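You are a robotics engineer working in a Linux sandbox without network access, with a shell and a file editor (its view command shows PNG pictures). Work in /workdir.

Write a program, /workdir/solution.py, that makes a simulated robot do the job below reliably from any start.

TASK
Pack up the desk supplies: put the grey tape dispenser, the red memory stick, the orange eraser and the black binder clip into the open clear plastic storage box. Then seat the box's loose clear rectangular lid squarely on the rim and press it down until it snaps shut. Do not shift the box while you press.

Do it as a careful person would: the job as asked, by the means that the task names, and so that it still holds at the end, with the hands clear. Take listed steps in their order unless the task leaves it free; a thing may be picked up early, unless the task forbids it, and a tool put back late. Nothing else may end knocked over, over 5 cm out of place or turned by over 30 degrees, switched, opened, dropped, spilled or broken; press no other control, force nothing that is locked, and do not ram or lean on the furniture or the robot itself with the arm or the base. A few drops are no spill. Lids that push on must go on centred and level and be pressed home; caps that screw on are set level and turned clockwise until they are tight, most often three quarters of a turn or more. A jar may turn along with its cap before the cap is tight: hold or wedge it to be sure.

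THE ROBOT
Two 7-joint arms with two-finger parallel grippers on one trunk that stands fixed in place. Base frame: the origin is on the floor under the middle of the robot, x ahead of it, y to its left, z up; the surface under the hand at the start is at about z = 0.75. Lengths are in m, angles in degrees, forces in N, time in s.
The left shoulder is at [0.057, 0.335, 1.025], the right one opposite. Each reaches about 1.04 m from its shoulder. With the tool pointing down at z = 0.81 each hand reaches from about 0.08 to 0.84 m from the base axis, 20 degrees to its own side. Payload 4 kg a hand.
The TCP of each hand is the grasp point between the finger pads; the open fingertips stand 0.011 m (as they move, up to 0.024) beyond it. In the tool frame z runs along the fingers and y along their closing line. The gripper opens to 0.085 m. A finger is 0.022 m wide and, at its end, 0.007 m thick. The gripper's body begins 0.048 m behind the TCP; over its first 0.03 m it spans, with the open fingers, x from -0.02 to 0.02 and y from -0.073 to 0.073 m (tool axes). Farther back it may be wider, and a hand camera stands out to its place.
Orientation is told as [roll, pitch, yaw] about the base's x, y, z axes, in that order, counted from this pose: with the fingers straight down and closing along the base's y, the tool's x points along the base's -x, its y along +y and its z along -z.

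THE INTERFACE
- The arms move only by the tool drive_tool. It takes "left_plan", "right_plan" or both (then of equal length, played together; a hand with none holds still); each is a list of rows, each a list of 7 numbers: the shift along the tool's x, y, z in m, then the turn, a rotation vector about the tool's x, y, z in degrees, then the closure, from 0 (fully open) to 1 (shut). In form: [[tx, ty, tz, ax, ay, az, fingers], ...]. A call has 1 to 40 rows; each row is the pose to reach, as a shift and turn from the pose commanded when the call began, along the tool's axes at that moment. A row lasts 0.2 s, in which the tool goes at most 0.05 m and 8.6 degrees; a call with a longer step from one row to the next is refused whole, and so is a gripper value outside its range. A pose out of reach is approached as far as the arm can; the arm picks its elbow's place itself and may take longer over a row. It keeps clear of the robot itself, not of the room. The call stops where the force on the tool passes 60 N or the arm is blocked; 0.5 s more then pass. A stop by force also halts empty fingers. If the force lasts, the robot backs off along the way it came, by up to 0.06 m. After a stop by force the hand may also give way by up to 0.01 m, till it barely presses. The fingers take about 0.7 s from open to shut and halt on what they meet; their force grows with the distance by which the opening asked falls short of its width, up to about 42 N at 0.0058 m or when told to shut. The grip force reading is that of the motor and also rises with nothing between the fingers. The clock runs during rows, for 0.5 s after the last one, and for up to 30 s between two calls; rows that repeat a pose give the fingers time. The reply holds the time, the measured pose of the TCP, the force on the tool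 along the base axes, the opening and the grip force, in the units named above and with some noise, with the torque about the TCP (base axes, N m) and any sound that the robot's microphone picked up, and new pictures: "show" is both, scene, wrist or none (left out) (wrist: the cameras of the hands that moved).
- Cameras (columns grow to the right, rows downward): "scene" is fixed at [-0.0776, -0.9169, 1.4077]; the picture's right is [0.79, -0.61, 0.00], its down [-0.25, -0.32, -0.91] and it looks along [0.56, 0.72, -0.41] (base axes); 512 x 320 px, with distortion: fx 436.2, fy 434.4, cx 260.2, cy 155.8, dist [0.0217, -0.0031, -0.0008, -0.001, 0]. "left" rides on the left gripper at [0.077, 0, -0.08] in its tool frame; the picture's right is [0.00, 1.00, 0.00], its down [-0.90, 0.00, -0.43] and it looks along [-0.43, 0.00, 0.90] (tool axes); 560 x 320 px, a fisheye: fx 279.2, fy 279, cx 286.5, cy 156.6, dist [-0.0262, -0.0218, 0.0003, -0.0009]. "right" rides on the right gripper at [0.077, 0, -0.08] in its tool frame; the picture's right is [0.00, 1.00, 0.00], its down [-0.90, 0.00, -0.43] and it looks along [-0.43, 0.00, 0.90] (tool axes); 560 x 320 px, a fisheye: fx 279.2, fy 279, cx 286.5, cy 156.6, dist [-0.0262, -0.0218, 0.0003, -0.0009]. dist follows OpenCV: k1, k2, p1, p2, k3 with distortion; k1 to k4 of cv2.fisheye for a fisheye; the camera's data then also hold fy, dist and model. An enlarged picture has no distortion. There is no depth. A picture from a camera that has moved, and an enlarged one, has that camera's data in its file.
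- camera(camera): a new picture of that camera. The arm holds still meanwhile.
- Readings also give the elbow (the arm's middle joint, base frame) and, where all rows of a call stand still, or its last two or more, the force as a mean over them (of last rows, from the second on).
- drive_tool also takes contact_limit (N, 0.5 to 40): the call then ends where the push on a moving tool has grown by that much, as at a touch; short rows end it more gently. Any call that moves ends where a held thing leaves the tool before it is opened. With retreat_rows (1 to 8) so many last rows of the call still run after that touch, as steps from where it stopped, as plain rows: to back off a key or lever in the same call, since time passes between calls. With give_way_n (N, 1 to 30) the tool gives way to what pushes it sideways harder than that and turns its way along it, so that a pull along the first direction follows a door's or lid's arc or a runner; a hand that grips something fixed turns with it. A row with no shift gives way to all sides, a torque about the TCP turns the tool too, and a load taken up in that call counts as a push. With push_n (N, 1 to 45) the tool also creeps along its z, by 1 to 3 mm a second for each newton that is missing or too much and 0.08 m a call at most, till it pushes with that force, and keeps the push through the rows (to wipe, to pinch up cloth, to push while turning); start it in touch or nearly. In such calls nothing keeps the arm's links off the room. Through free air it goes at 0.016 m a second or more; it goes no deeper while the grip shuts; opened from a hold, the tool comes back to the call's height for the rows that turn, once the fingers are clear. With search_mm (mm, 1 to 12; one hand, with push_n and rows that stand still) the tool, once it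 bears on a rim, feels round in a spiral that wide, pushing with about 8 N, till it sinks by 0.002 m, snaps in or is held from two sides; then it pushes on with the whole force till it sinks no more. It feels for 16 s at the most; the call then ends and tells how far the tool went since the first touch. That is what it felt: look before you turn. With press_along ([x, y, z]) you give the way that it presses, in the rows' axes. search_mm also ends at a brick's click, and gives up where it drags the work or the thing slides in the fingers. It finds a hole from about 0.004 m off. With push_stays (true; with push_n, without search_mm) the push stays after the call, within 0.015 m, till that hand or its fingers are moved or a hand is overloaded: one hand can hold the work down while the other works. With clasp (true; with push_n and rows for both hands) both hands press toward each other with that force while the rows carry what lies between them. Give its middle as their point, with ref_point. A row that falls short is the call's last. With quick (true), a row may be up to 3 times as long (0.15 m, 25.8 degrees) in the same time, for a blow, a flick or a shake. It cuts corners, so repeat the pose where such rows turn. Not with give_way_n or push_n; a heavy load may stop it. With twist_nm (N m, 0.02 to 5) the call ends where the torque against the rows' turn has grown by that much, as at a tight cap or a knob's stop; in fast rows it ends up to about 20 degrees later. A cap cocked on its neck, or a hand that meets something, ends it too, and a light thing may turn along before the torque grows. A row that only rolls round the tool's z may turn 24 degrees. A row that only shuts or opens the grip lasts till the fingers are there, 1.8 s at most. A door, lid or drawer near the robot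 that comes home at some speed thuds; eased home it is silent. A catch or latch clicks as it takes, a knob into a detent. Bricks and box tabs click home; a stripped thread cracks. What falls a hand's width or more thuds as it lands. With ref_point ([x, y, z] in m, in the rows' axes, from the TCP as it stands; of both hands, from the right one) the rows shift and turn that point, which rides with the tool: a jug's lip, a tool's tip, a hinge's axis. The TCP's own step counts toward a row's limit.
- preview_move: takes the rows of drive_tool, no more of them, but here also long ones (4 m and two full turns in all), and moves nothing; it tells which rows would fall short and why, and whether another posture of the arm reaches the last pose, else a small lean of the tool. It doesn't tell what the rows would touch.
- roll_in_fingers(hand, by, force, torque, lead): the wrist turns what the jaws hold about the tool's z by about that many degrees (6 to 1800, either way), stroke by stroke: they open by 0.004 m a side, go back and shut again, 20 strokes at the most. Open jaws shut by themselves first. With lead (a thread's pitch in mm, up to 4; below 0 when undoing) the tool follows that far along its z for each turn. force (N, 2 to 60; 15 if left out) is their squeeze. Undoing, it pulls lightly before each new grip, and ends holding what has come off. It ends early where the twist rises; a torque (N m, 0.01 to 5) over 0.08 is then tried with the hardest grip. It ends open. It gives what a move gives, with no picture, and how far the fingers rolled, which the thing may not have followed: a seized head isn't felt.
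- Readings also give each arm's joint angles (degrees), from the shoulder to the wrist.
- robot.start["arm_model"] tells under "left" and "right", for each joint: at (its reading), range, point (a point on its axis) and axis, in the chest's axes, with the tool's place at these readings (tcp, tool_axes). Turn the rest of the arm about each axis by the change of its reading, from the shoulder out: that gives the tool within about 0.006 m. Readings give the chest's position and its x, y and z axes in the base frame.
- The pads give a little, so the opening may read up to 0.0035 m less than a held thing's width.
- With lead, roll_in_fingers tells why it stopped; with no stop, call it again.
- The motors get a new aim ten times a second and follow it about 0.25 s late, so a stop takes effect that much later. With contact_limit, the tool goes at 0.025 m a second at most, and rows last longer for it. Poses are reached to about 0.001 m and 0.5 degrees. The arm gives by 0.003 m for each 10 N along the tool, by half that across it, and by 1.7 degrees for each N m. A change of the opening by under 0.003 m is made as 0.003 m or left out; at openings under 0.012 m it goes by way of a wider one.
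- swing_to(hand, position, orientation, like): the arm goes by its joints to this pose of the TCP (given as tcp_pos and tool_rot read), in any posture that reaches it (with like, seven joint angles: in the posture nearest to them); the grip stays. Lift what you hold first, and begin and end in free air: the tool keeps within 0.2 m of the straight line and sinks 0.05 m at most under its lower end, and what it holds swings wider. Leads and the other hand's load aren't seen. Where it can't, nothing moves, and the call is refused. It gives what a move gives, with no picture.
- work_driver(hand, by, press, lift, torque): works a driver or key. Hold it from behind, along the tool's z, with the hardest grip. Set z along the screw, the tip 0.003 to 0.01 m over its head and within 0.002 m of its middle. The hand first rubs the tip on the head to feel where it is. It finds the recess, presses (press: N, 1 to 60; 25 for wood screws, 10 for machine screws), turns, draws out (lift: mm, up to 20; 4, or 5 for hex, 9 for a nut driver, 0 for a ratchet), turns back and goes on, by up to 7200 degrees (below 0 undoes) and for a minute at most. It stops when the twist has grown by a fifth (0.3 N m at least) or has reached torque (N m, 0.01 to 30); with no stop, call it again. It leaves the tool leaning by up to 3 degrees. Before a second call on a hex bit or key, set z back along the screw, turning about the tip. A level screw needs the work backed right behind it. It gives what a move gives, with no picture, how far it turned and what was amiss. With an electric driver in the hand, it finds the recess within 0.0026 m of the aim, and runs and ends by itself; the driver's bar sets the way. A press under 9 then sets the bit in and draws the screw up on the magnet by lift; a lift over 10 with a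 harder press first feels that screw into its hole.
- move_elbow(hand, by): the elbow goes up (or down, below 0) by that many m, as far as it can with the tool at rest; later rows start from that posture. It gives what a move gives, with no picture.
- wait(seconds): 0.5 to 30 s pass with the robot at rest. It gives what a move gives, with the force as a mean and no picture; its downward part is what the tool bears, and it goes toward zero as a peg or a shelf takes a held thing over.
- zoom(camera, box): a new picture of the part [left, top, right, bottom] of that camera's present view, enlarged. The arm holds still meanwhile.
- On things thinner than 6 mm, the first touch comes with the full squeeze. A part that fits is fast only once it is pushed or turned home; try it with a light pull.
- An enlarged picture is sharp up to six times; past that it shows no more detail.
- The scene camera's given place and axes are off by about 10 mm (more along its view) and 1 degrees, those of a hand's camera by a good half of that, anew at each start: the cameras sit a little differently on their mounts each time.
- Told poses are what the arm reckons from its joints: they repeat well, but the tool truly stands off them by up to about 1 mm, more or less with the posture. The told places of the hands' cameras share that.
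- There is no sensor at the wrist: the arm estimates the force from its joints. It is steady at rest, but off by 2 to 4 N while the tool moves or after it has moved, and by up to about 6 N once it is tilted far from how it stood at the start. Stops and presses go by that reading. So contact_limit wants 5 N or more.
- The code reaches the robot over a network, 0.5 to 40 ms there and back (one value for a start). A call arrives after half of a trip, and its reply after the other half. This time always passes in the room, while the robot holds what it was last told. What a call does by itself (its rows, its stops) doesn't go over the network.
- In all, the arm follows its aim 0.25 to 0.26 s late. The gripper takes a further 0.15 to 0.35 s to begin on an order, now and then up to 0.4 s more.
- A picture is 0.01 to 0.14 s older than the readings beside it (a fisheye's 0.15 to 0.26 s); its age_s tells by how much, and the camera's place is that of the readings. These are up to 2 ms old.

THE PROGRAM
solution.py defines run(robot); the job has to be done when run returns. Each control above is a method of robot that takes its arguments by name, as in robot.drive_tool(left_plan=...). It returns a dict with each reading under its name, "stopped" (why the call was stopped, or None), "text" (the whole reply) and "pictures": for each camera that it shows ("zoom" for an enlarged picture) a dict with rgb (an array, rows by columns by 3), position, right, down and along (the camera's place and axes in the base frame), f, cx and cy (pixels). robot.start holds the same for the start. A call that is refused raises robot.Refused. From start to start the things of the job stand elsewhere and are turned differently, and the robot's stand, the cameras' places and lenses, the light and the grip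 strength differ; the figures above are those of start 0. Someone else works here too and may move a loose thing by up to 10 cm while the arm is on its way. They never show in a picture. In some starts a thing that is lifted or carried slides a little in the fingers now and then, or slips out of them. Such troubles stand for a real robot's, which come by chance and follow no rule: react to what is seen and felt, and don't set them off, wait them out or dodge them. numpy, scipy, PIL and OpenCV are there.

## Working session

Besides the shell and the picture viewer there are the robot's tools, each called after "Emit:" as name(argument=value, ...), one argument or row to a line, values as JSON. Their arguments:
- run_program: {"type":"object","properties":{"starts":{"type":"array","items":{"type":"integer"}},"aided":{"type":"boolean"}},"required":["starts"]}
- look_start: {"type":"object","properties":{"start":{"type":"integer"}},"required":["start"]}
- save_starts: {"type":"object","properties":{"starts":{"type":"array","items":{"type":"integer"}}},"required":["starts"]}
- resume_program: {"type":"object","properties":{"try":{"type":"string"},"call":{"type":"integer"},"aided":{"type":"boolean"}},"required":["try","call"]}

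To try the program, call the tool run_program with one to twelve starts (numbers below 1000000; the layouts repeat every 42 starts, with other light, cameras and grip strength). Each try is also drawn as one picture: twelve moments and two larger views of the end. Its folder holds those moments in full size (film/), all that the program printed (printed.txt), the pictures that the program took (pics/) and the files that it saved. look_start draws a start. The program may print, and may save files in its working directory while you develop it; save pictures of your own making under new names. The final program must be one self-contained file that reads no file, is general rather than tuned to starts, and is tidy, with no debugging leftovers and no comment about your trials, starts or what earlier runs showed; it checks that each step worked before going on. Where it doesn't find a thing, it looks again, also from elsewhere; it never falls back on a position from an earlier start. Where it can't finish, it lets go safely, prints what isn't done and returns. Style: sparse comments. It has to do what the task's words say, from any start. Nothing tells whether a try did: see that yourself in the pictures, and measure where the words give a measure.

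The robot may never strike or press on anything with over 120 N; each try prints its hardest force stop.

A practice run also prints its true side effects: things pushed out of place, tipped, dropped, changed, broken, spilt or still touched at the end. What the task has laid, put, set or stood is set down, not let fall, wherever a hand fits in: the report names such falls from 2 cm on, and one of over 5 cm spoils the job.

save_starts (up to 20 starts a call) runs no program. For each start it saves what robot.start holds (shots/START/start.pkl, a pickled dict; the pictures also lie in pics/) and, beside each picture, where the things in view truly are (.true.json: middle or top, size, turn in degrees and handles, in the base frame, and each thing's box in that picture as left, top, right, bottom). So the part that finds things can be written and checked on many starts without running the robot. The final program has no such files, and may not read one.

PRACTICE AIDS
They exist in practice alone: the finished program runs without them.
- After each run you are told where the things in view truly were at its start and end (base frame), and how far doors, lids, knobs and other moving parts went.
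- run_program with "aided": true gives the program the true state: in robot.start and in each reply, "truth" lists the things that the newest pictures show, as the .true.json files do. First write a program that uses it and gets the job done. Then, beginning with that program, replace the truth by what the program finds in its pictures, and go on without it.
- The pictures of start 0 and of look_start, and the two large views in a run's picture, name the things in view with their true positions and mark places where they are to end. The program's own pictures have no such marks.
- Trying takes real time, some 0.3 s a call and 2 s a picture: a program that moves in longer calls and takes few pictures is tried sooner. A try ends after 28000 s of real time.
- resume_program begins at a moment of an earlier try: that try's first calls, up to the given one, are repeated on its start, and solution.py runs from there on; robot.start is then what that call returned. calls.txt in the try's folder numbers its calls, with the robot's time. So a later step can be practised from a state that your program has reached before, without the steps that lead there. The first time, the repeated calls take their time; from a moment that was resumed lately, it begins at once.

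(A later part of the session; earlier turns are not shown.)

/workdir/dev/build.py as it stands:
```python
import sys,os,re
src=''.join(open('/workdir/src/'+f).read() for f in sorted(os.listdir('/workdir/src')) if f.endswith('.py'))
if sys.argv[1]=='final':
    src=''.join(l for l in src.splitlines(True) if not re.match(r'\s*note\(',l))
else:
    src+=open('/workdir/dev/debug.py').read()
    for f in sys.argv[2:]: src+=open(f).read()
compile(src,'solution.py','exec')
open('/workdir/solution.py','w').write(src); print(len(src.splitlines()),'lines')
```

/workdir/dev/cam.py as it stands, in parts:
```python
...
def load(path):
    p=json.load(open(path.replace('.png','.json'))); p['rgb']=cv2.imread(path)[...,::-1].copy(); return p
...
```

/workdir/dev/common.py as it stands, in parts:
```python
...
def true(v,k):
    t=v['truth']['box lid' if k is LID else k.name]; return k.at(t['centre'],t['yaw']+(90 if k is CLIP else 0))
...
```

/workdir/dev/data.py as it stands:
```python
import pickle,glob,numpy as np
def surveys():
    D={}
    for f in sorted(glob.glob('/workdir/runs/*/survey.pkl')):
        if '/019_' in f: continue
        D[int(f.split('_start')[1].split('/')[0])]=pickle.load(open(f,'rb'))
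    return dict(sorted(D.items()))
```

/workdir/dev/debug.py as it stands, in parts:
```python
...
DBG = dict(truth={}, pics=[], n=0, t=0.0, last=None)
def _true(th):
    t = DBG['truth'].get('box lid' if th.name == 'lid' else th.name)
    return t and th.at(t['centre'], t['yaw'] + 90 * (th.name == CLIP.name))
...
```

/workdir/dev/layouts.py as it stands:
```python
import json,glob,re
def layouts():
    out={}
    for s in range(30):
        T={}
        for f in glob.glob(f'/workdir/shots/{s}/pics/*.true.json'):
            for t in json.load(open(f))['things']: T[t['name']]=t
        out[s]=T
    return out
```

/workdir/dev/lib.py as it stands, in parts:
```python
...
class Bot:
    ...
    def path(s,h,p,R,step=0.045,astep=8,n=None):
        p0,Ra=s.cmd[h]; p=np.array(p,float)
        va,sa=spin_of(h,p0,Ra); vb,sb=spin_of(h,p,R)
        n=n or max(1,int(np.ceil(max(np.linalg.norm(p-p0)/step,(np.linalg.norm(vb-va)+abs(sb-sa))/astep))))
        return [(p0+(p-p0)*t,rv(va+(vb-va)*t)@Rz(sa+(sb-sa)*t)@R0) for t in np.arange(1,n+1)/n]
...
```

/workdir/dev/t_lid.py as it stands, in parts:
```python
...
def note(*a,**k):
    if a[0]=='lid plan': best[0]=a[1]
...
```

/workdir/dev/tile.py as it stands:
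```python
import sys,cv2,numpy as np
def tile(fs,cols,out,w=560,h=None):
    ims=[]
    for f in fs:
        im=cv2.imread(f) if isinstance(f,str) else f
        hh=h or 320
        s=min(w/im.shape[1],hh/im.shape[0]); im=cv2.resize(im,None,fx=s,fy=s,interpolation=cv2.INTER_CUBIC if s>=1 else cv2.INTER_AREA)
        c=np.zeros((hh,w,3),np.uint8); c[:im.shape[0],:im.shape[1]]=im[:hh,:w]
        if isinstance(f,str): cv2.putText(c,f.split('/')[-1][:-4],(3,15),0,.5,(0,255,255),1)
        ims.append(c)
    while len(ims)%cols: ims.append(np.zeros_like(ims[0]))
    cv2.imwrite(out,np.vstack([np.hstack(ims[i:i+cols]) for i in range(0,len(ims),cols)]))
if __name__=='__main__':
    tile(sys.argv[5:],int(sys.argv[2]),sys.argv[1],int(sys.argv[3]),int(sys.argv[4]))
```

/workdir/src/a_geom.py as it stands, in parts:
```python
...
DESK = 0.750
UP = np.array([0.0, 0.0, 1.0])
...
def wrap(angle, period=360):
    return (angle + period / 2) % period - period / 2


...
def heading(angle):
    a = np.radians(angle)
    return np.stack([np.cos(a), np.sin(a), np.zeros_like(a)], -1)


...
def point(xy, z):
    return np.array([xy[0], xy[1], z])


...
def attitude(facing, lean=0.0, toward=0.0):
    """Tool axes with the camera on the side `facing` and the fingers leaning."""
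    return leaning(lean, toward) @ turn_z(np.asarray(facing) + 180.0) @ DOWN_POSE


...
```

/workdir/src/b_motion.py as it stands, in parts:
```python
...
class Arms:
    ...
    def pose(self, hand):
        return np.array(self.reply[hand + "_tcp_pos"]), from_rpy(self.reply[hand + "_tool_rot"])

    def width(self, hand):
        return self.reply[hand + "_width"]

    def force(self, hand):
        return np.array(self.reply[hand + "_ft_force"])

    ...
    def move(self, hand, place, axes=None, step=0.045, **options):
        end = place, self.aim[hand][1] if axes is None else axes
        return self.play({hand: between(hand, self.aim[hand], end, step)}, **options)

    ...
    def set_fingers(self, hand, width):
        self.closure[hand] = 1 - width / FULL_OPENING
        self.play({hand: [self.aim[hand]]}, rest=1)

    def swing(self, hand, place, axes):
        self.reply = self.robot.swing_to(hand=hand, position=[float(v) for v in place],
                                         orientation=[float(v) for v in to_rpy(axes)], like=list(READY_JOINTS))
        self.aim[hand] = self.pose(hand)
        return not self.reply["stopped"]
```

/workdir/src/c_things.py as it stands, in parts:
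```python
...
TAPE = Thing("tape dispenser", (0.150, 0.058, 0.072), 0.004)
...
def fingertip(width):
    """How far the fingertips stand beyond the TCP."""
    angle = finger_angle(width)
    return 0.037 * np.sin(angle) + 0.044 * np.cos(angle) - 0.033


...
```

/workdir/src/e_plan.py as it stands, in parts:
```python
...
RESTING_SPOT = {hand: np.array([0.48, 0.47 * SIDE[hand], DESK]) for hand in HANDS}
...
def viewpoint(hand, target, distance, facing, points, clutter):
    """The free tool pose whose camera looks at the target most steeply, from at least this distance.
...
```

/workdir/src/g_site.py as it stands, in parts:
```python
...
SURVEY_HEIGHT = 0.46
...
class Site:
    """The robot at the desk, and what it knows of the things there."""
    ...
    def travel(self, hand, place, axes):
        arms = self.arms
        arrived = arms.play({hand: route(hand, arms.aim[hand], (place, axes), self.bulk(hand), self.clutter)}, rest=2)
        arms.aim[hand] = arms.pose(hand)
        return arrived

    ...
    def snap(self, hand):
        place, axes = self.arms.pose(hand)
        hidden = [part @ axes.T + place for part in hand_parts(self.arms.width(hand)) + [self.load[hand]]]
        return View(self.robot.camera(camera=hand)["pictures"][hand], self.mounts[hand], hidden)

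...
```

```bash
cd /workdir; cut -c1-220 runs/023_start1/log.txt | tail -n +8| head -70; ls runs/023_start1
```

```text
#29 t58 close look tape dispenser <tape d 0.557,-0.387,-157 err -0.5,0.6,0.0> 0.2015
#29 t58 plan tape dispenser right False 0.0144 0.0062 [0.92 8.72 -0.06 0 0.82 0.03 0 -180 -0.01 0.02 0.94]
#31 t61 pre-grasp <tape d 0.558,-0.388,-157 err -0.2,0.0,0.0> 0.1526
#34 t70 gripped 0.0580 0.0580 <tape d 0.557,-0.387,-157 err -0.5,0.6,0.0>
#35 t70    TRUE tape dispenser [0.543, -0.393, 0.913] -157 tilt 0 [0.876, 0.949]
#36 t72    TRUE tape dispenser [0.743, -0.128, 0.912] -175 tilt 0 [0.876, 0.949]
#37 t75    TRUE tape dispenser [0.762, -0.126, 0.791] -174 tilt 0 [0.755, 0.827]
#37 t80 put 0.0015 0.0580 [0.4 0.7 -4.8] <tape d 0.761,-0.127,-175 err -0.5,-1.0,-1.3>
#41 t85 close look tape dispenser <tape d 0.761,-0.125,-175 err -0.5,0.6,-1.0> 0.2467
#41 t85 follow box <storag 0.755,-0.127,5 err -1.2,-0.4,-0.4> 0.9057
#41 t85 room <tape d 0.761,-0.125,-175 err -0.5,0.6,-1.0> [0.0068 0.00145 -0.015] 0.3929
#41 t85 nudge right 0.0060 0.0355
#44 t97    TRUE tape dispenser [0.76, -0.091, 0.79] -175 tilt 0 [0.754, 0.826]
#44 t97    TRUE storage box [0.753, -0.093, 0.801] 4 tilt 0 [0.75, 0.852]
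#44 t99 nudged [0.000269 -0.00158 0.000538] [-0.3 -2 1.4]
#45 t99    TRUE tape dispenser [0.76, -0.117, 0.79] -174 tilt 0 [0.754, 0.826]
#45 t99    TRUE storage box [0.754, -0.12, 0.801] 6 tilt 0 [0.75, 0.852]
#48 t108 close look tape dispenser <tape d 0.759,-0.119,-174 err -0.5,-1.8,0.0> 0.2470
#48 t108 follow box <storag 0.753,-0.122,6 err -0.5,-1.6,-0.3> 0.8679
#48 t108 room <tape d 0.759,-0.119,-174 err -0.5,-1.8,0.0> [0.00627 0.00223 -0.015] 0.3342
#48 t108 nudge right 0.0060 0.0348
#51 t120    TRUE tape dispenser [0.757, -0.083, 0.79] -174 tilt 0 [0.754, 0.826]
#51 t120    TRUE storage box [0.751, -0.086, 0.801] 5 tilt 0 [0.75, 0.852]
#51 t123 nudged [4.28e-05 0.000487 0.00124] [0 -0.7 0.5]
#52 t123    TRUE tape dispenser [0.759, -0.109, 0.79] -173 tilt 0 [0.754, 0.826]
#52 t123    TRUE storage box [0.752, -0.112, 0.801] 7 tilt 0 [0.75, 0.852]
#55 t130 close look tape dispenser <tape d 0.759,-0.109,-173 err -0.5,-0.3,0.0> 0.2507
#55 t130 follow box <storag 0.752,-0.113,6 err -0.4,-1.1,-0.6> 0.8679
#55 t130 room <tape d 0.759,-0.109,-173 err -0.5,-0.3,0.0> [0.00736 0.00306 -0.015] 0.5899
#55 t130 nudge right 0.0060 0.0339
#58 t142    TRUE tape dispenser [0.755, -0.074, 0.79] -173 tilt 0 [0.754, 0.826]
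#58 t142    TRUE storage box [0.748, -0.078, 0.801] 6 tilt 0 [0.75, 0.852]
#58 t144 nudged [-0.000355 0.000422 0.000438] [-0.4 -2.2 1.2]
#59 t144    TRUE tape dispenser [0.756, -0.1, 0.79] -173 tilt 0 [0.754, 0.826]
#59 t144    TRUE storage box [0.75, -0.104, 0.801] 7 tilt 0 [0.75, 0.852]
#62 t151 close look tape dispenser <tape d 0.756,-0.100,-173 err -0.4,0.2,0.0> 0.2448
#62 t151 follow box <storag 0.749,-0.105,7 err -1.0,-0.5,0.0> 0.8962
#65 t158 close look memory stick <memory 0.697,0.230,-164 err -0.5,1.3,0.4> 0.0365
#65 t158 plan memory stick left False -0.0043 0.0011 [0.5 4.12 -2.61 -0.01 0.19 -0.31 -0.29 12.3 -24.2 -9.84 0]
#65 t158 aside left 0.0197 0.0151 [0.446 -0.0372] onward left -0.0003 0.0028
#67 t162 pre-grasp <memory 0.698,0.230,-164 err 0.4,1.2,-0.0> 0.0461
#70 t171 gripped 0.0191 0.0190 <memory 0.697,0.230,-164 err 0.5,-0.7,-0.6>
#71 t171    TRUE memory stick [0.695, 0.231, 0.883] -163 tilt 0 [0.877, 0.888]
#72 t173    TRUE memory stick [0.686, -0.157, 0.889] 20 tilt 29 [0.879, 0.899]
#73 t179 box before put <storag 0.749,-0.105,7 err -1.0,-0.5,0.0> 0.0000 0.0000
#73 t179 put 0.1226 0.0191 [-2.2 3.2 0.3] <memory 0.684,-0.158,20 err -1.6,-0.2,-0.4>
#74 t179    TRUE memory stick [0.452, 0.46, 1.085] -162 tilt 21 [1.068, 1.102]
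#76 t188 outline right <storag 0.749,-0.105,7 err -0.6,-1.4,-0.1> 0.9528
#77 t188    TRUE memory stick [0.671, -0.122, 0.899] 28 tilt 27 [0.888, 0.91]
#77 t194    SAYS drive_tool left hand out of reach, approached as far as the arm can: row 25 (row 25: the arm would meet the other arm; short by 0.014 m and 4.0 degrees) (l [0.661 -0.117 0.919] [-7.9 5.5 -3] [15 60 -48 5
#77 t194 put 0.1335 0.0191 [-7.9 5.5 -3] <memory 0.684,-0.158,17 err 13.3,-35.8,-11.5>
#78 t194    TRUE memory stick [0.466, 0.458, 1.113] -164 tilt 20 [1.096, 1.129]
#80 t202 outline right <storag 0.750,-0.105,7 err -0.4,-0.6,0.0> 0.9717
#81 t202    TRUE memory stick [0.67, -0.116, 0.903] 29 tilt 27 [0.893, 0.913]
#81 t207    SAYS drive_tool left hand out of reach, approached as far as the arm can: row 25 (row 25: the arm would meet the other arm; short by 0.015 m and 4.0 degrees) (l [0.661 -0.111 0.923] [-14.3 13.9 -0.2] [14 60 -
#81 t207 put 0.1383 0.0191 [-14.3 13.9 -0.2] <memory 0.684,-0.157,17 err 14.3,-41.1,-12.0>
#82 t207    TRUE memory stick [0.465, 0.452, 1.117] -164 tilt 21 [1.1, 1.134]
#84 t214 outline right <storag 0.749,-0.105,7 err -0.8,-0.5,0.0> 0.9434
#85 t214    TRUE memory stick [0.697, 0.231, 0.883] -163 tilt 0 [0.878, 0.889]
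#86 t218    TRUE memory stick [0.696, 0.23, 0.756] -163 tilt 1 [0.75, 0.762]
#91 t232 close look memory stick <memory 0.696,0.230,-164 err 0.3,0.5,-0.6> 0.0343
#91 t232 plan memory stick left False -0.0086 0.0009 [0.15 -27.2 -0.18 0.01 0.02 -0.33 -0.31 -177 -28 25.4 0.84]
#91 t232 aside left 0.0196 0.0151 [0.447 -0.0399] onward left -0.0014 0.0028
#93 t236 pre-grasp <memory 0.697,0.231,-164 err 1.5,1.4,-0.7> 0.0736
#96 t244 gripped 0.0187 0.0190 <memory 0.696,0.230,-164 err 0.3,0.5,-0.6>
#97 t244    TRUE memory stick [0.696, 0.23, 0.882] -163 tilt 0 [0.876, 0.887]
#98 t246    TRUE memory stick [0.447, -0.04, 0.882] 180 tilt 0 [0.876, 0.888]
#99 t249    TRUE memory stick [0.447, -0.04, 0.756] -180 tilt 0 [0.751, 0.762]
#99 t255 put 0.0011 0.0187 [0.3 1 1.4] <memory 0.447,-0.040,180 err 0.4,0.1,-0.0>
#104 t265 close look memory stick <memory 0.446,-0.040,-179 err -1.0,-0.2,0.7> 0.0477
calls.txt
film
film.png
log.txt
pics
pics.pkl
printed.txt
solution.py
```

```bash
cd /workdir; cut -c1-200 runs/023_start4/log.txt | tail -n +91 | head -30; echo ....; cut -c1-200 runs/023_start1/log.txt | tail -n +78| grep -v "follow box" | head -60
```

```text
#121 t286 close look binder clip <binder 0.543,-0.041,180 err -1.0,-1.8,-0.3> 0.3639
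#121 t286 plan binder clip left False -0.0219 -0.0022 [0.17 -9.79 5.34 -0.02 0.87 -0.32 -0.3 -7.23 -26.9 -23.4 0]
#121 t286 aside left 0.0184 0.0121 [0.552 -0.0496] onward left -0.0227 -0.0025
#124 t299 pre-grasp <binder 0.541,-0.039,-180 err -2.8,0.1,0.2> 0.2147
#127 t308 gripped 0.0323 0.0320 <binder 0.543,-0.041,180 err -1.0,0.2,-1.3>
#128 t308    TRUE binder clip [0.524, -0.03, 0.885] 91 tilt 0 [0.877, 0.894]
#129 t309    TRUE binder clip [0.767, -0.156, 0.898] -67 tilt 42 [0.877, 0.918]
#130 t316 box before put <storag 0.802,-0.077,34 err 0.0,-2.5,-0.4> 0.0000 0.0000
#130 t316 put 0.1237 0.0323 [1.5 -3.3 -0.4] <binder 0.767,-0.157,29 err 0.1,0.3,6.1>
#131 t316    TRUE binder clip [0.47, 0.466, 1.097] -73 tilt 35 [1.074, 1.119]
#133 t324 outline right <storag 0.802,-0.078,34 err 0.2,-2.9,-0.5> 0.8868
#134 t324    TRUE binder clip [0.748, -0.112, 0.897] -62 tilt 34 [0.879, 0.915]
#134 t328    SAYS drive_tool left hand out of reach, approached as far as the arm can: row 16 (row 16: the arm would meet the other arm; short by 0.024 m and 2.0 degrees) (l [0.727 -0.104 0.92] [-10.9
#134 t328 put 0.1310 0.0320 [-10.9 6.9 0.9] <binder 0.768,-0.157,31 err 20.1,-45.4,2.7>
#135 t328    TRUE binder clip [0.496, 0.466, 1.112] -74 tilt 16 [1.096, 1.128]
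#137 t333 outline right <storag 0.802,-0.077,34 err 0.1,-2.5,-0.5> 0.8679
#138 t333    TRUE binder clip [0.753, -0.112, 0.903] -66 tilt 35 [0.886, 0.92]
#138 t337    SAYS drive_tool left hand out of reach, approached as far as the arm can: row 16 (row 16: the arm would meet the other arm; short by 0.016 m and 1.0 degrees) (l [0.73 -0.105 0.926] [-4.9 
#138 t337 put 0.1370 0.0320 [-4.9 11.2 7] <binder 0.770,-0.158,31 err 17.4,-45.5,7.2>
#139 t337    TRUE binder clip [0.485, 0.458, 1.108] -74 tilt 13 [1.093, 1.123]
#141 t343 outline right <storag 0.802,-0.077,34 err 0.1,-2.3,-0.5> 0.8868
#142 t343    TRUE binder clip [0.381, 0.013, 0.775] -176 tilt 98 [0.748, 0.803]
#142 t349    SAYS drive_tool heard: thud | stopped in row 29 (left hand): the held thing left the tool; the commanded pose is now the measured one (l [0.54 -0.0289 0.908] [1.8 -0.3 -0.4] [24 41 -25 78
#143 t349    TRUE binder clip [0.378, 0.013, 0.775] -178 tilt 97 [0.748, 0.802]
#148 t368 close look binder clip
#159 t383 close look binder clip
#171 t400 close look binder clip
#183 t418 close look binder clip <binder 0.860,0.465,40 err 482.5,452.2,128.0> 0.9002
#185 t421 close look binder clip
....
#104 t265 plan memory stick left False 0.0043 0.0040 [0.04 -10.6 5.79 -0.01 0.31 -0.3 -0.28 -0.97 -21.7 -12.4 0.29]
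#107 t275 pre-grasp <memory 0.444,-0.039,-179 err -2.8,1.2,0.6> 0.0377
#110 t284 gripped 0.0194 0.0190 <memory 0.446,-0.040,-179 err -1.0,-0.2,-0.3>
#111 t284    TRUE memory stick [0.44, -0.036, 0.882] -179 tilt 0 [0.877, 0.888]
#112 t285    TRUE memory stick [0.684, -0.141, 0.891] 8 tilt 30 [0.876, 0.905]
#113 t292 box before put <storag 0.751,-0.103,7 err 1.3,1.4,0.4> 0.3396 0.0034
#114 t292    TRUE memory stick [0.685, -0.156, 0.77] 9 tilt 30 [0.755, 0.784]
#114 t297 put 0.0013 0.0191 [-0.5 1.4 1] <memory 0.687,-0.155,8 err 1.9,0.7,-0.9>
#115 t297    TRUE memory stick [0.685, -0.159, 0.759] 0.0000 tilt 0 [0.754, 0.765]
#119 t307 close look memory stick <memory 0.683,-0.160,-0 err -1.5,-0.8,-0.1> 0.0829
#121 t309 close look eraser <eraser 0.724,-0.288,173 err -2.7,-0.3,-0.4> 0.0804
#121 t309 plan eraser right True 0.0015 0.0045 [0.24 -13.2 0.7 0 0.36 0.24 -0.29 4.63 10.9 -14.6 0.71]
#121 t309 aside right 0.0194 0.0153 [0.449 -0.0365] onward right 0.0048 0.0047
#123 t317 pre-grasp <eraser 0.725,-0.291,174 err -2.3,-2.7,1.3> 0.2029
#126 t324    TRUE eraser [0.724, -0.288, 0.756] 173 tilt 0 [0.75, 0.762]
#126 t326 gripped 0.0619 0.0620 <eraser 0.724,-0.288,173 err 0.3,-0.3,-0.4>
#127 t326    TRUE eraser [0.722, -0.298, 0.882] 173 tilt 0 [0.876, 0.888]
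#128 t328    TRUE eraser [0.783, -0.14, 0.892] 10 tilt 19 [0.876, 0.908]
#129 t334 box before put <storag 0.750,-0.105,7 err -0.1,-0.6,-0.0> 0.0000 0.0000
#129 t334 put 0.1219 0.0619 [0.7 0.9 -1.2] <eraser 0.810,-0.143,10 err 26.8,-2.8,0.4>
#130 t334    TRUE eraser [0.455, -0.462, 1.088] -108 tilt 39 [1.077, 1.1]
#132 t342 outline left <storag 0.750,-0.103,7 err 0.2,0.7,0.4> 0.8962
#133 t342    TRUE eraser [0.676, -0.123, 0.92] -163 tilt 11 [0.909, 0.932]
#133 t346    SAYS drive_tool right hand out of reach, approached as far as the arm can: row 11 (row 11: the arm would meet the other arm; short by 0.035 m and 5.0 degrees) (r [0.673 -0.125 0.937] [-19
#133 t346 put 0.1587 0.0619 [-19.1 -13.6 6.5] <eraser 0.716,-0.056,-173 err 40.5,66.8,-9.6>
#134 t346    TRUE eraser [0.468, -0.449, 1.114] -108 tilt 36 [1.1, 1.127]
#136 t350 outline left <storag 0.750,-0.104,7 err -0.2,0.3,0.3> 0.9151
#137 t350    TRUE eraser [0.674, -0.125, 0.928] -161 tilt 11 [0.916, 0.939]
#137 t353    SAYS drive_tool right hand out of reach, approached as far as the arm can: row 11 (row 11: the arm would meet the other arm; short by 0.04 m and 6.0 degrees) (r [0.672 -0.127 0.944] [-19.
#137 t353 put 0.1660 0.0619 [-19.2 -12.7 6.1] <eraser 0.717,-0.056,-173 err 42.9,68.7,-11.6>
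#138 t353    TRUE eraser [0.463, -0.447, 1.114] -109 tilt 36 [1.1, 1.127]
#140 t357 outline left <storag 0.750,-0.104,7 err -0.3,-0.1,0.3> 0.9151
#141 t357    TRUE eraser [0.722, -0.298, 0.882] 173 tilt 0 [0.876, 0.888]
#142 t361    TRUE eraser [0.725, -0.287, 0.756] 173 tilt 0 [0.75, 0.762]
#147 t378 close look eraser <eraser 0.723,-0.287,173 err -1.8,-0.1,-0.3> 0.0942
#147 t378 plan eraser right True 0.0011 0.0038 [0.97 24.6 0 0 0 0.03 -0.34 180 -23.5 -7.62 0.89]
#147 t378 aside right 0.0194 0.0153 [0.449 -0.0365] onward right 0.0012 0.0036
#149 t385 pre-grasp <eraser 0.724,-0.287,173 err -1.4,-0.3,-0.2> 0.1199
#152 t394 gripped 0.0619 0.0620 <eraser 0.723,-0.287,173 err -0.8,-1.1,-0.3>
#153 t394    TRUE eraser [0.724, -0.286, 0.883] 173 tilt 0 [0.878, 0.889]
#154 t396    TRUE eraser [0.754, -0.156, 0.889] -172 tilt 25 [0.876, 0.901]
#155 t397 box before put <storag 0.750,-0.103,7 err -0.1,1.0,-0.0> 0.2736 0.0018
#156 t397    TRUE eraser [0.762, -0.155, 0.767] -172 tilt 24 [0.755, 0.779]
#156 t403 put 0.0009 0.0619 [-0.9 0.7 0.3] <eraser 0.762,-0.155,-172 err 0.2,-0.3,0.3>
#157 t403    TRUE eraser [0.763, -0.156, 0.76] -172 tilt 0 [0.754, 0.766]
#160 t410 close look eraser <eraser 0.761,-0.156,-173 err -1.7,-0.1,-1.1> 0.0248
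#163 t417 close look binder clip <binder 0.731,0.125,-124 err -1.0,-0.8,-0.3> 0.1125
#163 t417 plan binder clip left False -0.0407 -0.0058 [0.58 -12.6 -5.2 -0.02 0 0.16 0.29 111 -20.6 -28 0.21]
#163 t417 aside right 0.0166 0.0115 [0.432 -0.0435] onward left -0.0108 0.0006
#166 t427 pre-grasp <binder 0.730,0.123,-123 err -1.6,-3.4,1.1> 0.1937
#169 t436 gripped 0.0320 0.0320 <binder 0.731,0.125,-124 err -1.0,-0.8,-0.3>
#170 t436    TRUE binder clip [0.721, 0.111, 0.884] 146 tilt 0 [0.876, 0.893]
#171 t437    TRUE binder clip [0.406, -0.044, 0.883] 90 tilt 0 [0.875, 0.891]
#172 t440    TRUE binder clip [0.431, -0.042, 0.759] 90 tilt 0 [0.75, 0.767]
#172 t446 put 0.0011 0.0320 [0.6 1.3 0.2] <binder 0.432,-0.043,-180 err 0.5,-1.5,0.0>
#176 t451 close look binder clip <binder 0.428,-0.040,176 err -3.1,1.8,-4.2> 0.5543
#178 t454 close look binder clip
#184 t461 close look binder clip <binder 0.461,-0.042,1 err 30.1,-0.2,-178.6> 0.5630
#186 t464 close look binder clip <binder 0.422,-0.043,-179 err -9.0,-0.8,0.8> 0.5744
#188 t467 close look binder clip <binder 0.428,-0.043,179 err -2.9,-0.6,-0.9> 0.8508
```

```bash
cd /workdir; cat dev/pics.py; cat dev/crop.py; cat dev/t_N.py; python - <<'E'
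import json
t=json.load(open('shots/0/pics/000_scene.true.json'))
for x in (t if isinstance(t,list) else t.get('things',t)): 
    if 'tape' in str(x): print(x)
E
```

```text
import sys,pickle,cv2,numpy as np
sys.path.insert(0,'/workdir/dev'); from tile import tile
# usage: pics.py run out cols n1 n2 ...
D=pickle.load(open(f'/workdir/runs/{sys.argv[1]}/pics.pkl','rb'))
ims=[]
for p in D['pics']:
    if len(sys.argv)<4 or str(p['n']) in sys.argv[3:]:
        im=np.array(p['pic']['rgb'])[...,::-1].copy(); cv2.putText(im,f"{p['n']} {p['hand']}",(5,18),0,.6,(0,255,255),1); ims.append(im)
c=int(sys.argv[2]); tile(ims,c,'/workdir/viz/p.png',*( (560,320) if c<=3 else (350,200)))
exec(open('/workdir/dev/common.py').read())
k={'b':CLIP,'e':ERASER,'m':STICK,'t':TAPE}[sys.argv[1]]; ims=[]
h=0.1 if k is TAPE else 0.05
for lab in sys.argv[2:]:
    p,v=pic(lab); T=true(p,k); G=grid(T.xy,h,h/150,DESK+(0.05 if k is TAPE else 0.012),T.yaw)
    im=cv2.remap(np.array(p['pic']['rgb']),v.project(G).astype(np.float32),None,cv2.INTER_LINEAR)[...,::-1].copy()
    im=np.clip((im/255.)**0.7*255,0,255).astype(np.uint8)
    f=find_item(v,k,T.xy,0.14,0.001)
    for I,col in [(T,(0,255,0))]+[(x[0],(0,0,255)) for x in f[:1]]:
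        o=(I.outline(0.1)[0]@turn_z(I.yaw).T+I.centre-T.centre)@turn_z(T.yaw)
        cv2.polylines(im,[np.int32(o[:,[1,0]]/(h/150)+150)],True,col,1)
    cv2.putText(im,lab,(3,14),0,.45,(0,255,255),1); ims.append(im)
tile(ims,min(5,len(ims)),'/workdir/viz/p.png',301,301)
__name__='x'
exec(open('/workdir/dev/t_plan3.py').read())
for s in eval(sys.argv[1]):
    T=L[s]; t0=time.time()
    mk=lambda k:k.at(T[k.name]['centre'],T[k.name]['yaw']+(90 if k is CLIP else 0))
    cl,dx,dy=clutter_of(s)
    site=types.SimpleNamespace(box=mk(BOX),lid=LID.at((0.82+dx,0.22+dy),90),items={k.name:mk(k) for k in ITEMS},clutter=cl,front_edge=0.478+dx)
    site.in_box=lambda it:site.box.outside(it.centre)<0
    t=choose_transfer(site,site.items[TAPE.name]); it=t.outcome; box=site.box
    txt=f'{s:2d} {box.xy} {box.yaw%180:3.0f} tape {"" if t.goal.walled else "RELAY"} {t.hand[0]} m{t.margin*1e3:.0f} t{np.hypot(*t.row[0,8:10]):2.0f} yaw{wrap(it.yaw-box.yaw,180):3.0f} uv{((it.centre-box.centre)@turn_z(box.yaw))[:2].round(3)*1000} |'
    for h in HANDS:
        for side in (1,-1):
            n=Nudge(h,it,box,side,cl); txt+=f' {h[0]}{"far" if n.way@(box.centre-SHOULDER["right"])>0 else "near"} {n.margin*1e3:.0f} ({n.row[0,1]:.0f},{n.row[0,2]:.0f})'
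    print(txt,f'{time.time()-t0:.0f}s',flush=True)
{'name': 'tape dispenser', 'centre': [0.507, -0.267, 0.786], 'size': [0.15, 0.058, 0.072], 'yaw': 55.0, 'tilt': 0, 'foot_top_z': [0.75, 0.822], 'box': [268, 229, 298, 283]}
```

```bash
cd /workdir; cat runs/023_start3/printed.txt | tail -20; grep -n "tape" runs/023_start3/log.txt | cut -c1-160 | head -20; ls runs/023_start3/pics | head -40 | tr '\n' ' '
```

```text
Not done: the eraser was not found
calls 135 pics 43 cpu 22
3:#27 t53 survey 1 <tape d 0.573,-0.163,123 err 0.4,-0.9,0.0>
8:#29 t57 close look tape dispenser <tape d 0.574,-0.163,123 err 1.3,-0.6,0.0> 0.1808
9:#29 t57 plan tape dispenser right False 0.0086 0.0044 [0 0.97 -0.13 0 0.41 -0.04 -0.06 -180 2.29 -10 1]
10:#31 t62 pre-grasp <tape d 0.570,-0.157,122 err -2.9,4.8,-1.0> 0.8229
11:#34 t72 gripped 0.0581 0.0580 <tape d 0.574,-0.163,123 err 1.3,-0.6,0.0>
12:#35 t72    TRUE tape dispenser [0.573, -0.163, 0.913] 123 tilt 0 [0.877, 0.949]
13:#36 t73    TRUE tape dispenser [0.763, -0.104, 0.914] -77 tilt 10 [0.873, 0.954]
14:#37 t80    TRUE tape dispenser [0.785, -0.1, 0.795] -77 tilt 10 [0.754, 0.835]
15:#37 t85 put 0.0036 0.0581 [1.8 3 -2.1] <tape d 0.784,-0.098,-77 err -1.2,1.5,0.2>
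16:#38 t85    TRUE tape dispenser [0.79, -0.099, 0.79] -77 tilt 0 [0.754, 0.826]
17:#41 t92 close look tape dispenser <tape d 0.789,-0.098,-77 err 0.7,0.6,0.0> 0.2215
19:#41 t92 room <tape d 0.789,-0.098,-77 err 0.7,0.6,0.0> [-0.0106 -0.0182 -0.015] 0.2470
21:#44 t102    TRUE tape dispenser [0.806, -0.095, 0.79] -77 tilt 0 [0.754, 0.826]
24:#45 t104    TRUE tape dispenser [0.8, -0.096, 0.79] -77 tilt 0 [0.754, 0.826]
26:#48 t108 close look tape dispenser <tape d 0.802,-0.095,-77 err 1.6,0.7,0.0> 0.2446
28:#48 t108 room <tape d 0.802,-0.095,-77 err 1.6,0.7,0.0> [-0.011 -0.0202 -0.015] 0.1416
30:#51 t118    TRUE tape dispenser [0.817, -0.092, 0.79] -77 tilt 0 [0.754, 0.826]
33:#52 t119    TRUE tape dispenser [0.812, -0.094, 0.79] -77 tilt 0 [0.754, 0.826]
35:#55 t124 close look tape dispenser <tape d 0.813,-0.093,-77 err 1.5,0.8,0.0> 0.2292
37:#55 t124 room <tape d 0.813,-0.093,-77 err 1.5,0.8,0.0> [-0.0113 -0.0209 -0.015] 0.1217
000_left.json 000_left.png 000_right.json 000_right.png 000_scene.json 000_scene.png 006_left.json 006_left.png 008_left.json 008_left.png 011_left.json 011_left.png 013_left.json 013_left.png 016_left.json 016_left.png 018_left.json 018_left.png 022_right.json 022_right.png 024_right.json 024_right.png 027_right.json 027_right.png 029_right.json 029_right.png 032_right.json 032_right.png 034_right.json 034_right.png 037_right.json 037_right.png 040_right.json 040_right.png 054_right.json 054_right.png 063_right.json 063_right.png 072_right.json 072_right.png 
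```

```bash
cd /workdir; python - <<'E'
import pickle,cv2,numpy as np,sys
sys.path.insert(0,'dev'); from tile import tile
ims=[]
for r,ns in (('023_start3',(29,31,41)),('023_start4',(31,)),('023_start1',(31,)),('023_start0',(31,))):
    D=pickle.load(open(f'runs/{r}/pics.pkl','rb'))
    for p in D['pics']:
        if p['n'] in ns:
            im=np.array(p['pic']['rgb'])[...,::-1].copy()[:,120:440]
            ims.append(cv2.resize(im,None,fx=1.5,fy=1.5,interpolation=cv2.INTER_CUBIC))
tile(ims,3,'viz/p.png',480,480)
E
```

```text
(no output)
```

View /workdir/viz/p.png

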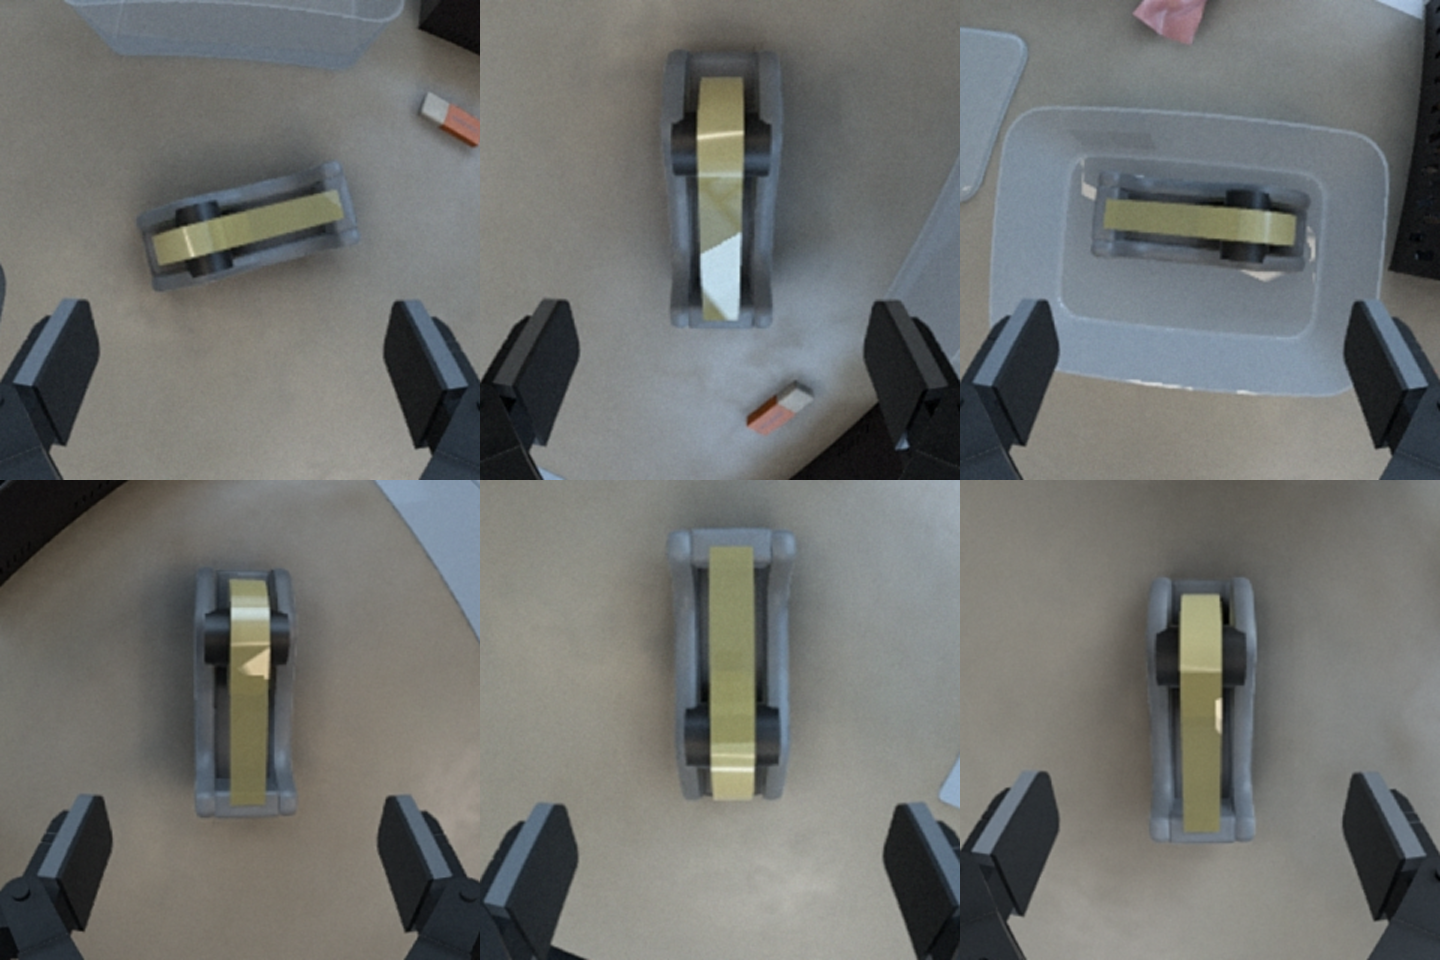

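```bash
cd /workdir; cat > dev/exp_roll.py <<'E'

def _run(robot):
    site = Site(robot); arms = site.arms; hand = 'right'; DBG['site'] = site
    arms.swing(hand, *site.viewpoint(hand, RESTING_SPOT[hand], SURVEY_HEIGHT))
    item = _true(TAPE); note('tape', item)
    facing = item.yaw if abs(wrap(item.yaw)) < 90 else item.yaw + 180
    axes = attitude(wrap(facing))
    def at(x, y, z, w): return point(item.xy, DESK + z + fingertip(w)) + x * heading(item.yaw) + y * heading(item.yaw + 90)
    site.travel(hand, at(0.03, 0, 0.14, 0.03), axes)
    site.snap(hand)
    for x, w in ((0.034, 0.0), (0.0, 0.0), (-0.03, 0.0), (0.034, 0.032), (0.015, 0.032), (-0.02, 0.032)):
        arms.set_fingers(hand, w)
        arms.move(hand, at(x, 0, 0.085, w), step=0.02)
        arms.move(hand, at(x, 0, 0.02, w), step=0.002, contact_limit=5)
        note('probe', x, w, arms.pose(hand)[0][2] - fingertip(w) - DESK, arms.force(hand))
        top = arms.pose(hand)[0][2] - fingertip(w) - DESK
        if (x, w) == (0.034, 0.032): hub = top
        arms.move(hand, at(x, 0, 0.085, w), step=0.02)
    arms.move(hand, at(0.03, 0, 0.085, 0.032), step=0.02)
    low = at(0.03, 0, hub + 0.002, 0.02)
    arms.move(hand, low, step=0.005, contact_limit=5)
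    arms.set_fingers(hand, 0.0); note('width', arms.width(hand), arms.force(hand))
    site.snap(hand)
    arms.move(hand, low + 0.006 * UP, step=0.002, rest=3); site.snap(hand); note('lifted', arms.force(hand), str(DBG['truth']['tape dispenser']))
    arms.move(hand, low + 0.018 * UP, step=0.002, rest=3); site.snap(hand); note('lifted', arms.force(hand), str(DBG['truth']['tape dispenser']))
    arms.move(hand, low + 0.018 * UP + (0.04, 0, 0), step=0.02, rest=20); site.snap(hand); note('lifted', arms.force(hand), str(DBG['truth']['tape dispenser']))
    arms.move(hand, low + 0.018 * UP, step=0.04, rest=20); site.snap(hand); note('lifted', arms.force(hand), str(DBG['truth']['tape dispenser']))
    arms.move(hand, low, step=0.002); arms.set_fingers(hand, 0.032); arms.move(hand, low + 0.1 * UP); site.snap(hand)
E
python dev/build.py dev dev/exp_roll.py
```

```text
1530 lines
```

Emit:
run_program(
  starts=[0],
  aided=true,
)

```text
start 0: the program ran to its end; ended at 73 s after 43 calls; force stops 0; side effects: none; picture: runs/024_start0/film.png
truly, at the start (base frame, m): tape dispenser middle [0.507, -0.267, 0.786], turned 55.0 degrees; storage box middle [0.768, -0.091, 0.801], turned -104.0 degrees; memory stick middle [0.518, 0.179, 0.755], turned 144.0 degrees; eraser middle [0.588, -0.011, 0.756], turned 78.0 degrees; binder clip middle [0.578, 0.447, 0.758], turned -168.0 degrees
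truly, at the end (base frame, m): tape dispenser middle [0.551, -0.267, 0.786], turned 54.0 degrees; storage box middle [0.768, -0.091, 0.801], turned -104.0 degrees; memory stick middle [0.518, 0.179, 0.755], turned 144.0 degrees; eraser middle [0.588, -0.011, 0.756], turned 78.0 degrees; binder clip middle [0.578, 0.447, 0.758], turned -168.0 degrees
truly, parts that move: clear report folder cover flap turns from 0 (shut) to 180 (open) degrees: -0 at the start, -0 to -0 on the way, -0 at the end
calls 43 pics 7 cpu 0
```

```bash
cd /workdir; cut -c1-260 runs/024_start0/log.txt | grep -v SAYS
```

```text
#1 t8 tape <tape d 0.507,-0.267,55 err 0.0,0.0,0.0>
#6 t17 probe 0.0340 0.0000 0.0712 [-0.7 -0.4 1.3]
#10 t22 probe 0.0000 0.0000 0.0690 [-0.6 -0.1 1.3]
#14 t27 probe -0.0300 0.0000 0.0639 [0.6 0.3 1.6]
#18 t36 probe 0.0340 0.0320 0.0524 [-0.5 -0.8 2.1]
#22 t43 probe 0.0150 0.0320 0.0497 [-1 -0.8 1.8]
#26 t51 probe -0.0200 0.0320 0.0400 [-0.1 0.3 0.8]
#30 t57 width 0.0192 [-1.6 0.2 2.1]
#32 t57    TRUE tape dispenser [0.507, -0.267, 0.79] 55 tilt 0 [0.754, 0.827]
#33 t59 lifted [-0.2 -0.1 -5.1] {'name': 'tape dispenser', 'centre': [0.507, -0.267, 0.79], 'size': [0.15, 0.058, 0.072], 'yaw': 55.0, 'tilt': 0, 'foot_top_z': [0.754, 0.827]}
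#34 t59    TRUE tape dispenser [0.507, -0.267, 0.804] 55 tilt 0 [0.768, 0.84]
#35 t61 lifted [0.2 -0.9 -4.9] {'name': 'tape dispenser', 'centre': [0.507, -0.267, 0.804], 'size': [0.15, 0.058, 0.072], 'yaw': 55.0, 'tilt': 0, 'foot_top_z': [0.768, 0.84]}
#36 t61    TRUE tape dispenser [0.551, -0.267, 0.786] 54 tilt 0 [0.75, 0.822]
#37 t63 lifted [0.8 0 0.9] {'name': 'tape dispenser', 'centre': [0.551, -0.267, 0.786], 'size': [0.15, 0.058, 0.072], 'yaw': 54.0, 'tilt': 0, 'foot_top_z': [0.75, 0.822]}
#39 t68 lifted [0.7 -0.7 1.4] {'name': 'tape dispenser', 'centre': [0.551, -0.267, 0.786], 'size': [0.15, 0.058, 0.072], 'yaw': 54.0, 'tilt': 0, 'foot_top_z': [0.75, 0.822]}
```

```bash
cd /workdir; grep SAYS runs/024_start0/log.txt | tail -4 | cut -c1-400; sed -n 28,44p runs/024_start0/calls.txt | cut -c1-200; python dev/pics.py 024_start0 3 31 33 35 37 39 43
```

```text
#18 t36    SAYS drive_tool stopped in row 20 (right hand): the force on the tool changed by as much as was asked; the commanded pose now lies on the row's line, as far along as the tool got (r [0.527 -0.238 0.826] [-0.5 -0.8 2.1] [-4 40 -23 97 20 47 27])
#22 t43    SAYS drive_tool stopped in row 20 (right hand): the force on the tool changed by as much as was asked; the commanded pose now lies on the row's line, as far along as the tool got (r [0.515 -0.255 0.823] [-1 -0.8 1.8] [-6 39 -22 100 20 45 28])
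#26 t51    SAYS drive_tool stopped in row 26 (right hand): the force on the tool changed by as much as was asked; the commanded pose now lies on the row's line, as far along as the tool got (r [0.496 -0.284 0.814] [-0.1 0.3 0.8] [-9 38 -22 106 20 41 31])
#36 t63    SAYS drive_tool stopped in row 7 (right hand): the held thing left the tool; the commanded pose is now the measured one (r [0.565 -0.242 0.847] [0.8 0 0.9] [-4 42 -22 88 18 54 30])
28 53.6 s drive_tool
29 55.3 s drive_tool
30 56.9 s drive_tool
31 56.9 s camera
32 58.8 s drive_tool
33 58.9 s camera
34 61.4 s drive_tool
35 61.4 s camera
36 63.0 s drive_tool
37 63.0 s camera
38 67.9 s drive_tool
39 68.0 s camera
40 70.5 s drive_tool
41 72.0 s drive_tool
42 73.2 s drive_tool
43 73.2 s camera
```

View /workdir/viz/p.png

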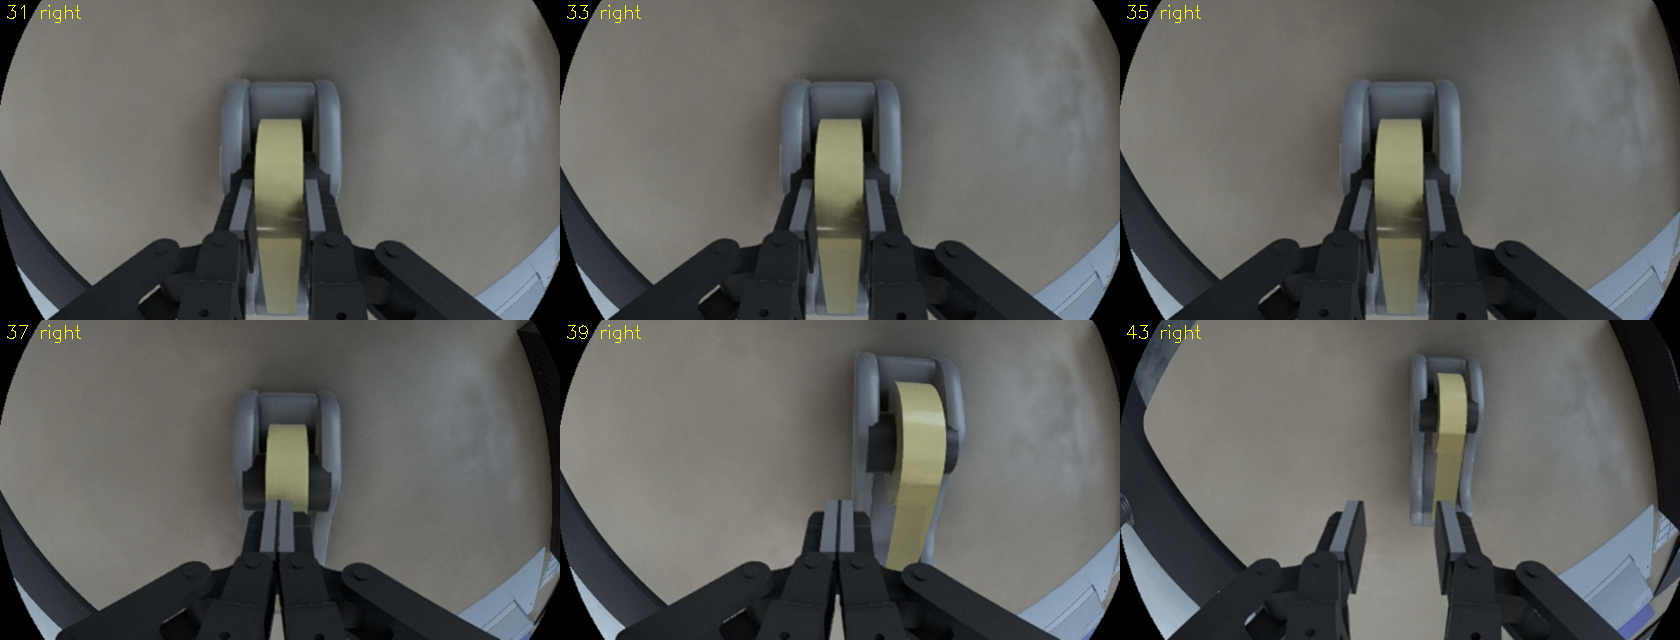

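```bash
cd /workdir; cat dev/t_plan3.py; cat dev/t_B.py; cat dev/shifts.json; cat dev/common.py
```

```text
exec(open('/workdir/dev/common.py').read())
from layouts import layouts
import types,json
L=layouts()
SH=json.load(open('/workdir/dev/shifts.json'))
def clutter_of(s):
    dx,dy=SH[str(s)]
    o=np.array([0.943+dx,-0.414+dy])
    return [Thing('rack',(0.265,0.33,0.102),0,o,4),Thing('rack2',(0.155,0.33,0.29),0,o+(0.055,0.004),4),Thing('h',(0.295,0.2,0.09),0.04,(0.795+dx,0.584+dy),-60)],dx,dy
if __name__=='__main__':
  for s in eval(sys.argv[1]):
    T=L[s]; t0=time.time()
    mk=lambda k:k.at(T[k.name]['centre'],T[k.name]['yaw']+(90 if k is CLIP else 0))
    cl,dx,dy=clutter_of(s)
    site=types.SimpleNamespace(box=mk(BOX),lid=LID.at((0.82+dx,0.22+dy),90),items={k.name:mk(k) for k in ITEMS},clutter=cl,front_edge=0.478+dx,reserved=None)
    site.in_box=lambda it:site.box.outside(it.centre)<0
    txt=f'{s:2d}'
    for k in ITEMS:
        for n in range(3):
            t=choose_transfer(site,site.items[k.name]); site.items[k.name]=t.outcome
            if t.goal.walled: break
            txt+=f' R{t.hand[0]}{"E" if t.endwise else ""}({t.margin*1e3:.0f})'
        ov=min(t.outcome.outside(o.shell(0.005)@turn_z(o.yaw).T+o.centre).min() for o in others(site,k)) if k is TAPE else site.reserved.outside(t.outcome.shell()@turn_z(t.outcome.yaw).T+t.outcome.centre).min()
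        txt+=f' {k.name[:3]} {t.hand[0]}{"E" if t.endwise else ""} m{t.margin*1e3:3.0f} t{np.hypot(*t.row[0,8:10]):2.0f} o{ov*1e3:3.0f} |'
    print(txt,f'{time.time()-t0:.0f}s',flush=True)
__name__='x'
exec(open('/workdir/dev/t_plan3.py').read())
def parts(it): return [Thing('b',(0.15,0.058,0.056),0.004,it.xy,it.yaw,it.foot),Thing('r',(0.135,0.022,0.072),0,it.xy,it.yaw,it.foot)]
for s in eval(sys.argv[1]):
    T=L[s]; t0=time.time()
    mk=lambda k:k.at(T[k.name]['centre'],T[k.name]['yaw']+(90 if k is CLIP else 0))
    cl,dx,dy=clutter_of(s); box=mk(BOX); lid=LID.at((0.82+dx,0.22+dy),90)
    away=box.centre-SHOULDER['right']
    U=heading(box.yaw)*np.sign(away@heading(box.yaw)); V=heading(box.yaw+90)*np.sign(away@heading(box.yaw+90))
    txt=f'{s:2d} {box.xy} {box.yaw%180:3.0f}'
    for v in (-0.036,0.036):
        items={k.name:mk(k) for k in (STICK,ERASER,CLIP)}
        packed=parts(TAPE.at(box.centre+v*V-0.015*U,box.yaw,BOX_FLOOR)); txt+=' ||'
        for k in (STICK,ERASER,CLIP):
            it=items.pop(k.name); goal=Goal(box,cl+packed,lambda sh:0.0)
            t=best_transfer(it,goal,[box,lid]+cl+list(items.values())); r=''
            if t.margin<0.005:
                r=f'({t.margin*1e3:.0f})'
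                t=max((best_transfer(k.at((0.55,0.0),y),goal,[]) for y in (0,90)),key=lambda t:t.score)
            packed.append(t.outcome)
            txt+=f' {r}{t.hand[0]}{"E" if t.endwise else ""}{t.margin*1e3:.0f} t{np.hypot(*t.row[0,8:10]):.0f}'
    print(txt,f'{time.time()-t0:.0f}s',flush=True)
{"0": [0, 0], "1": [0.05, 0], "2": [0.05, 0.05], "3": [0, 0], "4": [0.05, 0], "5": [0, 0], "6": [0, 0.05], "7": [0.05, -0.05], "8": [0, 0], "9": [0.05, 0], "10": [0.05, 0], "11": [0, 0], "12": [0, 0], "13": [0, 0], "14": [0, 0], "15": [0.05, 0], "16": [0, 0], "17": [0, 0], "18": [0, 0], "19": [0, 0], "20": [0, 0], "21": [0, 0], "22": [0, 0], "23": [0, 0], "24": [0, 0], "25": [0, 0], "26": [0, 0], "27": [0, 0], "28": [0, 0], "29": [0, 0]}import sys,time,os; sys.path.insert(0,'/workdir/dev')
exec(''.join(open('/workdir/src/'+f).read() for f in sorted(os.listdir('/workdir/src')) if f.endswith('.py')))
def note(*a,**k): pass
from data import surveys
from tile import tile
def mkview(v,mount=np.zeros(6),w=0.085):
    p,R=v['pose']; return View(v['pic'],mount,[q@R.T+p for q in hand_parts(w)])
def true(v,k):
    t=v['truth']['box lid' if k is LID else k.name]; return k.at(t['centre'],t['yaw']+(90 if k is CLIP else 0))
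def err(a,b): return np.round(np.append((a.xy-b.xy)*1000,wrap(a.yaw-b.yaw,180)),1)
import glob,pickle
def allpics(pattern='*'):
    "yields (label, record, mount)"
    for f in sorted(glob.glob(f'/workdir/runs/{pattern}/pics.pkl')):
        D=pickle.load(open(f,'rb'))
        if not D['mounts'] or not D['pics'] or not D['pics'][0]['truth']: continue
        for p in D['pics']: yield f"{f.split('/')[3]}#{p['n']}",p,D['mounts'][p['hand']]
def oldpics():
    M=pickle.load(open('/workdir/dev/mounts.pkl','rb'))
    for s,V in surveys().items():
        for i,v in enumerate(V): v['width']=0.085; yield f'old{s}#{i}',v,M[s,v['hand']]
def pic(label):
    r,n=label.split('#')
    for l,p,m in (oldpics() if r.startswith('old') else allpics(r)):
        if l==label: return p,mkview(p,m,p['width'])
```

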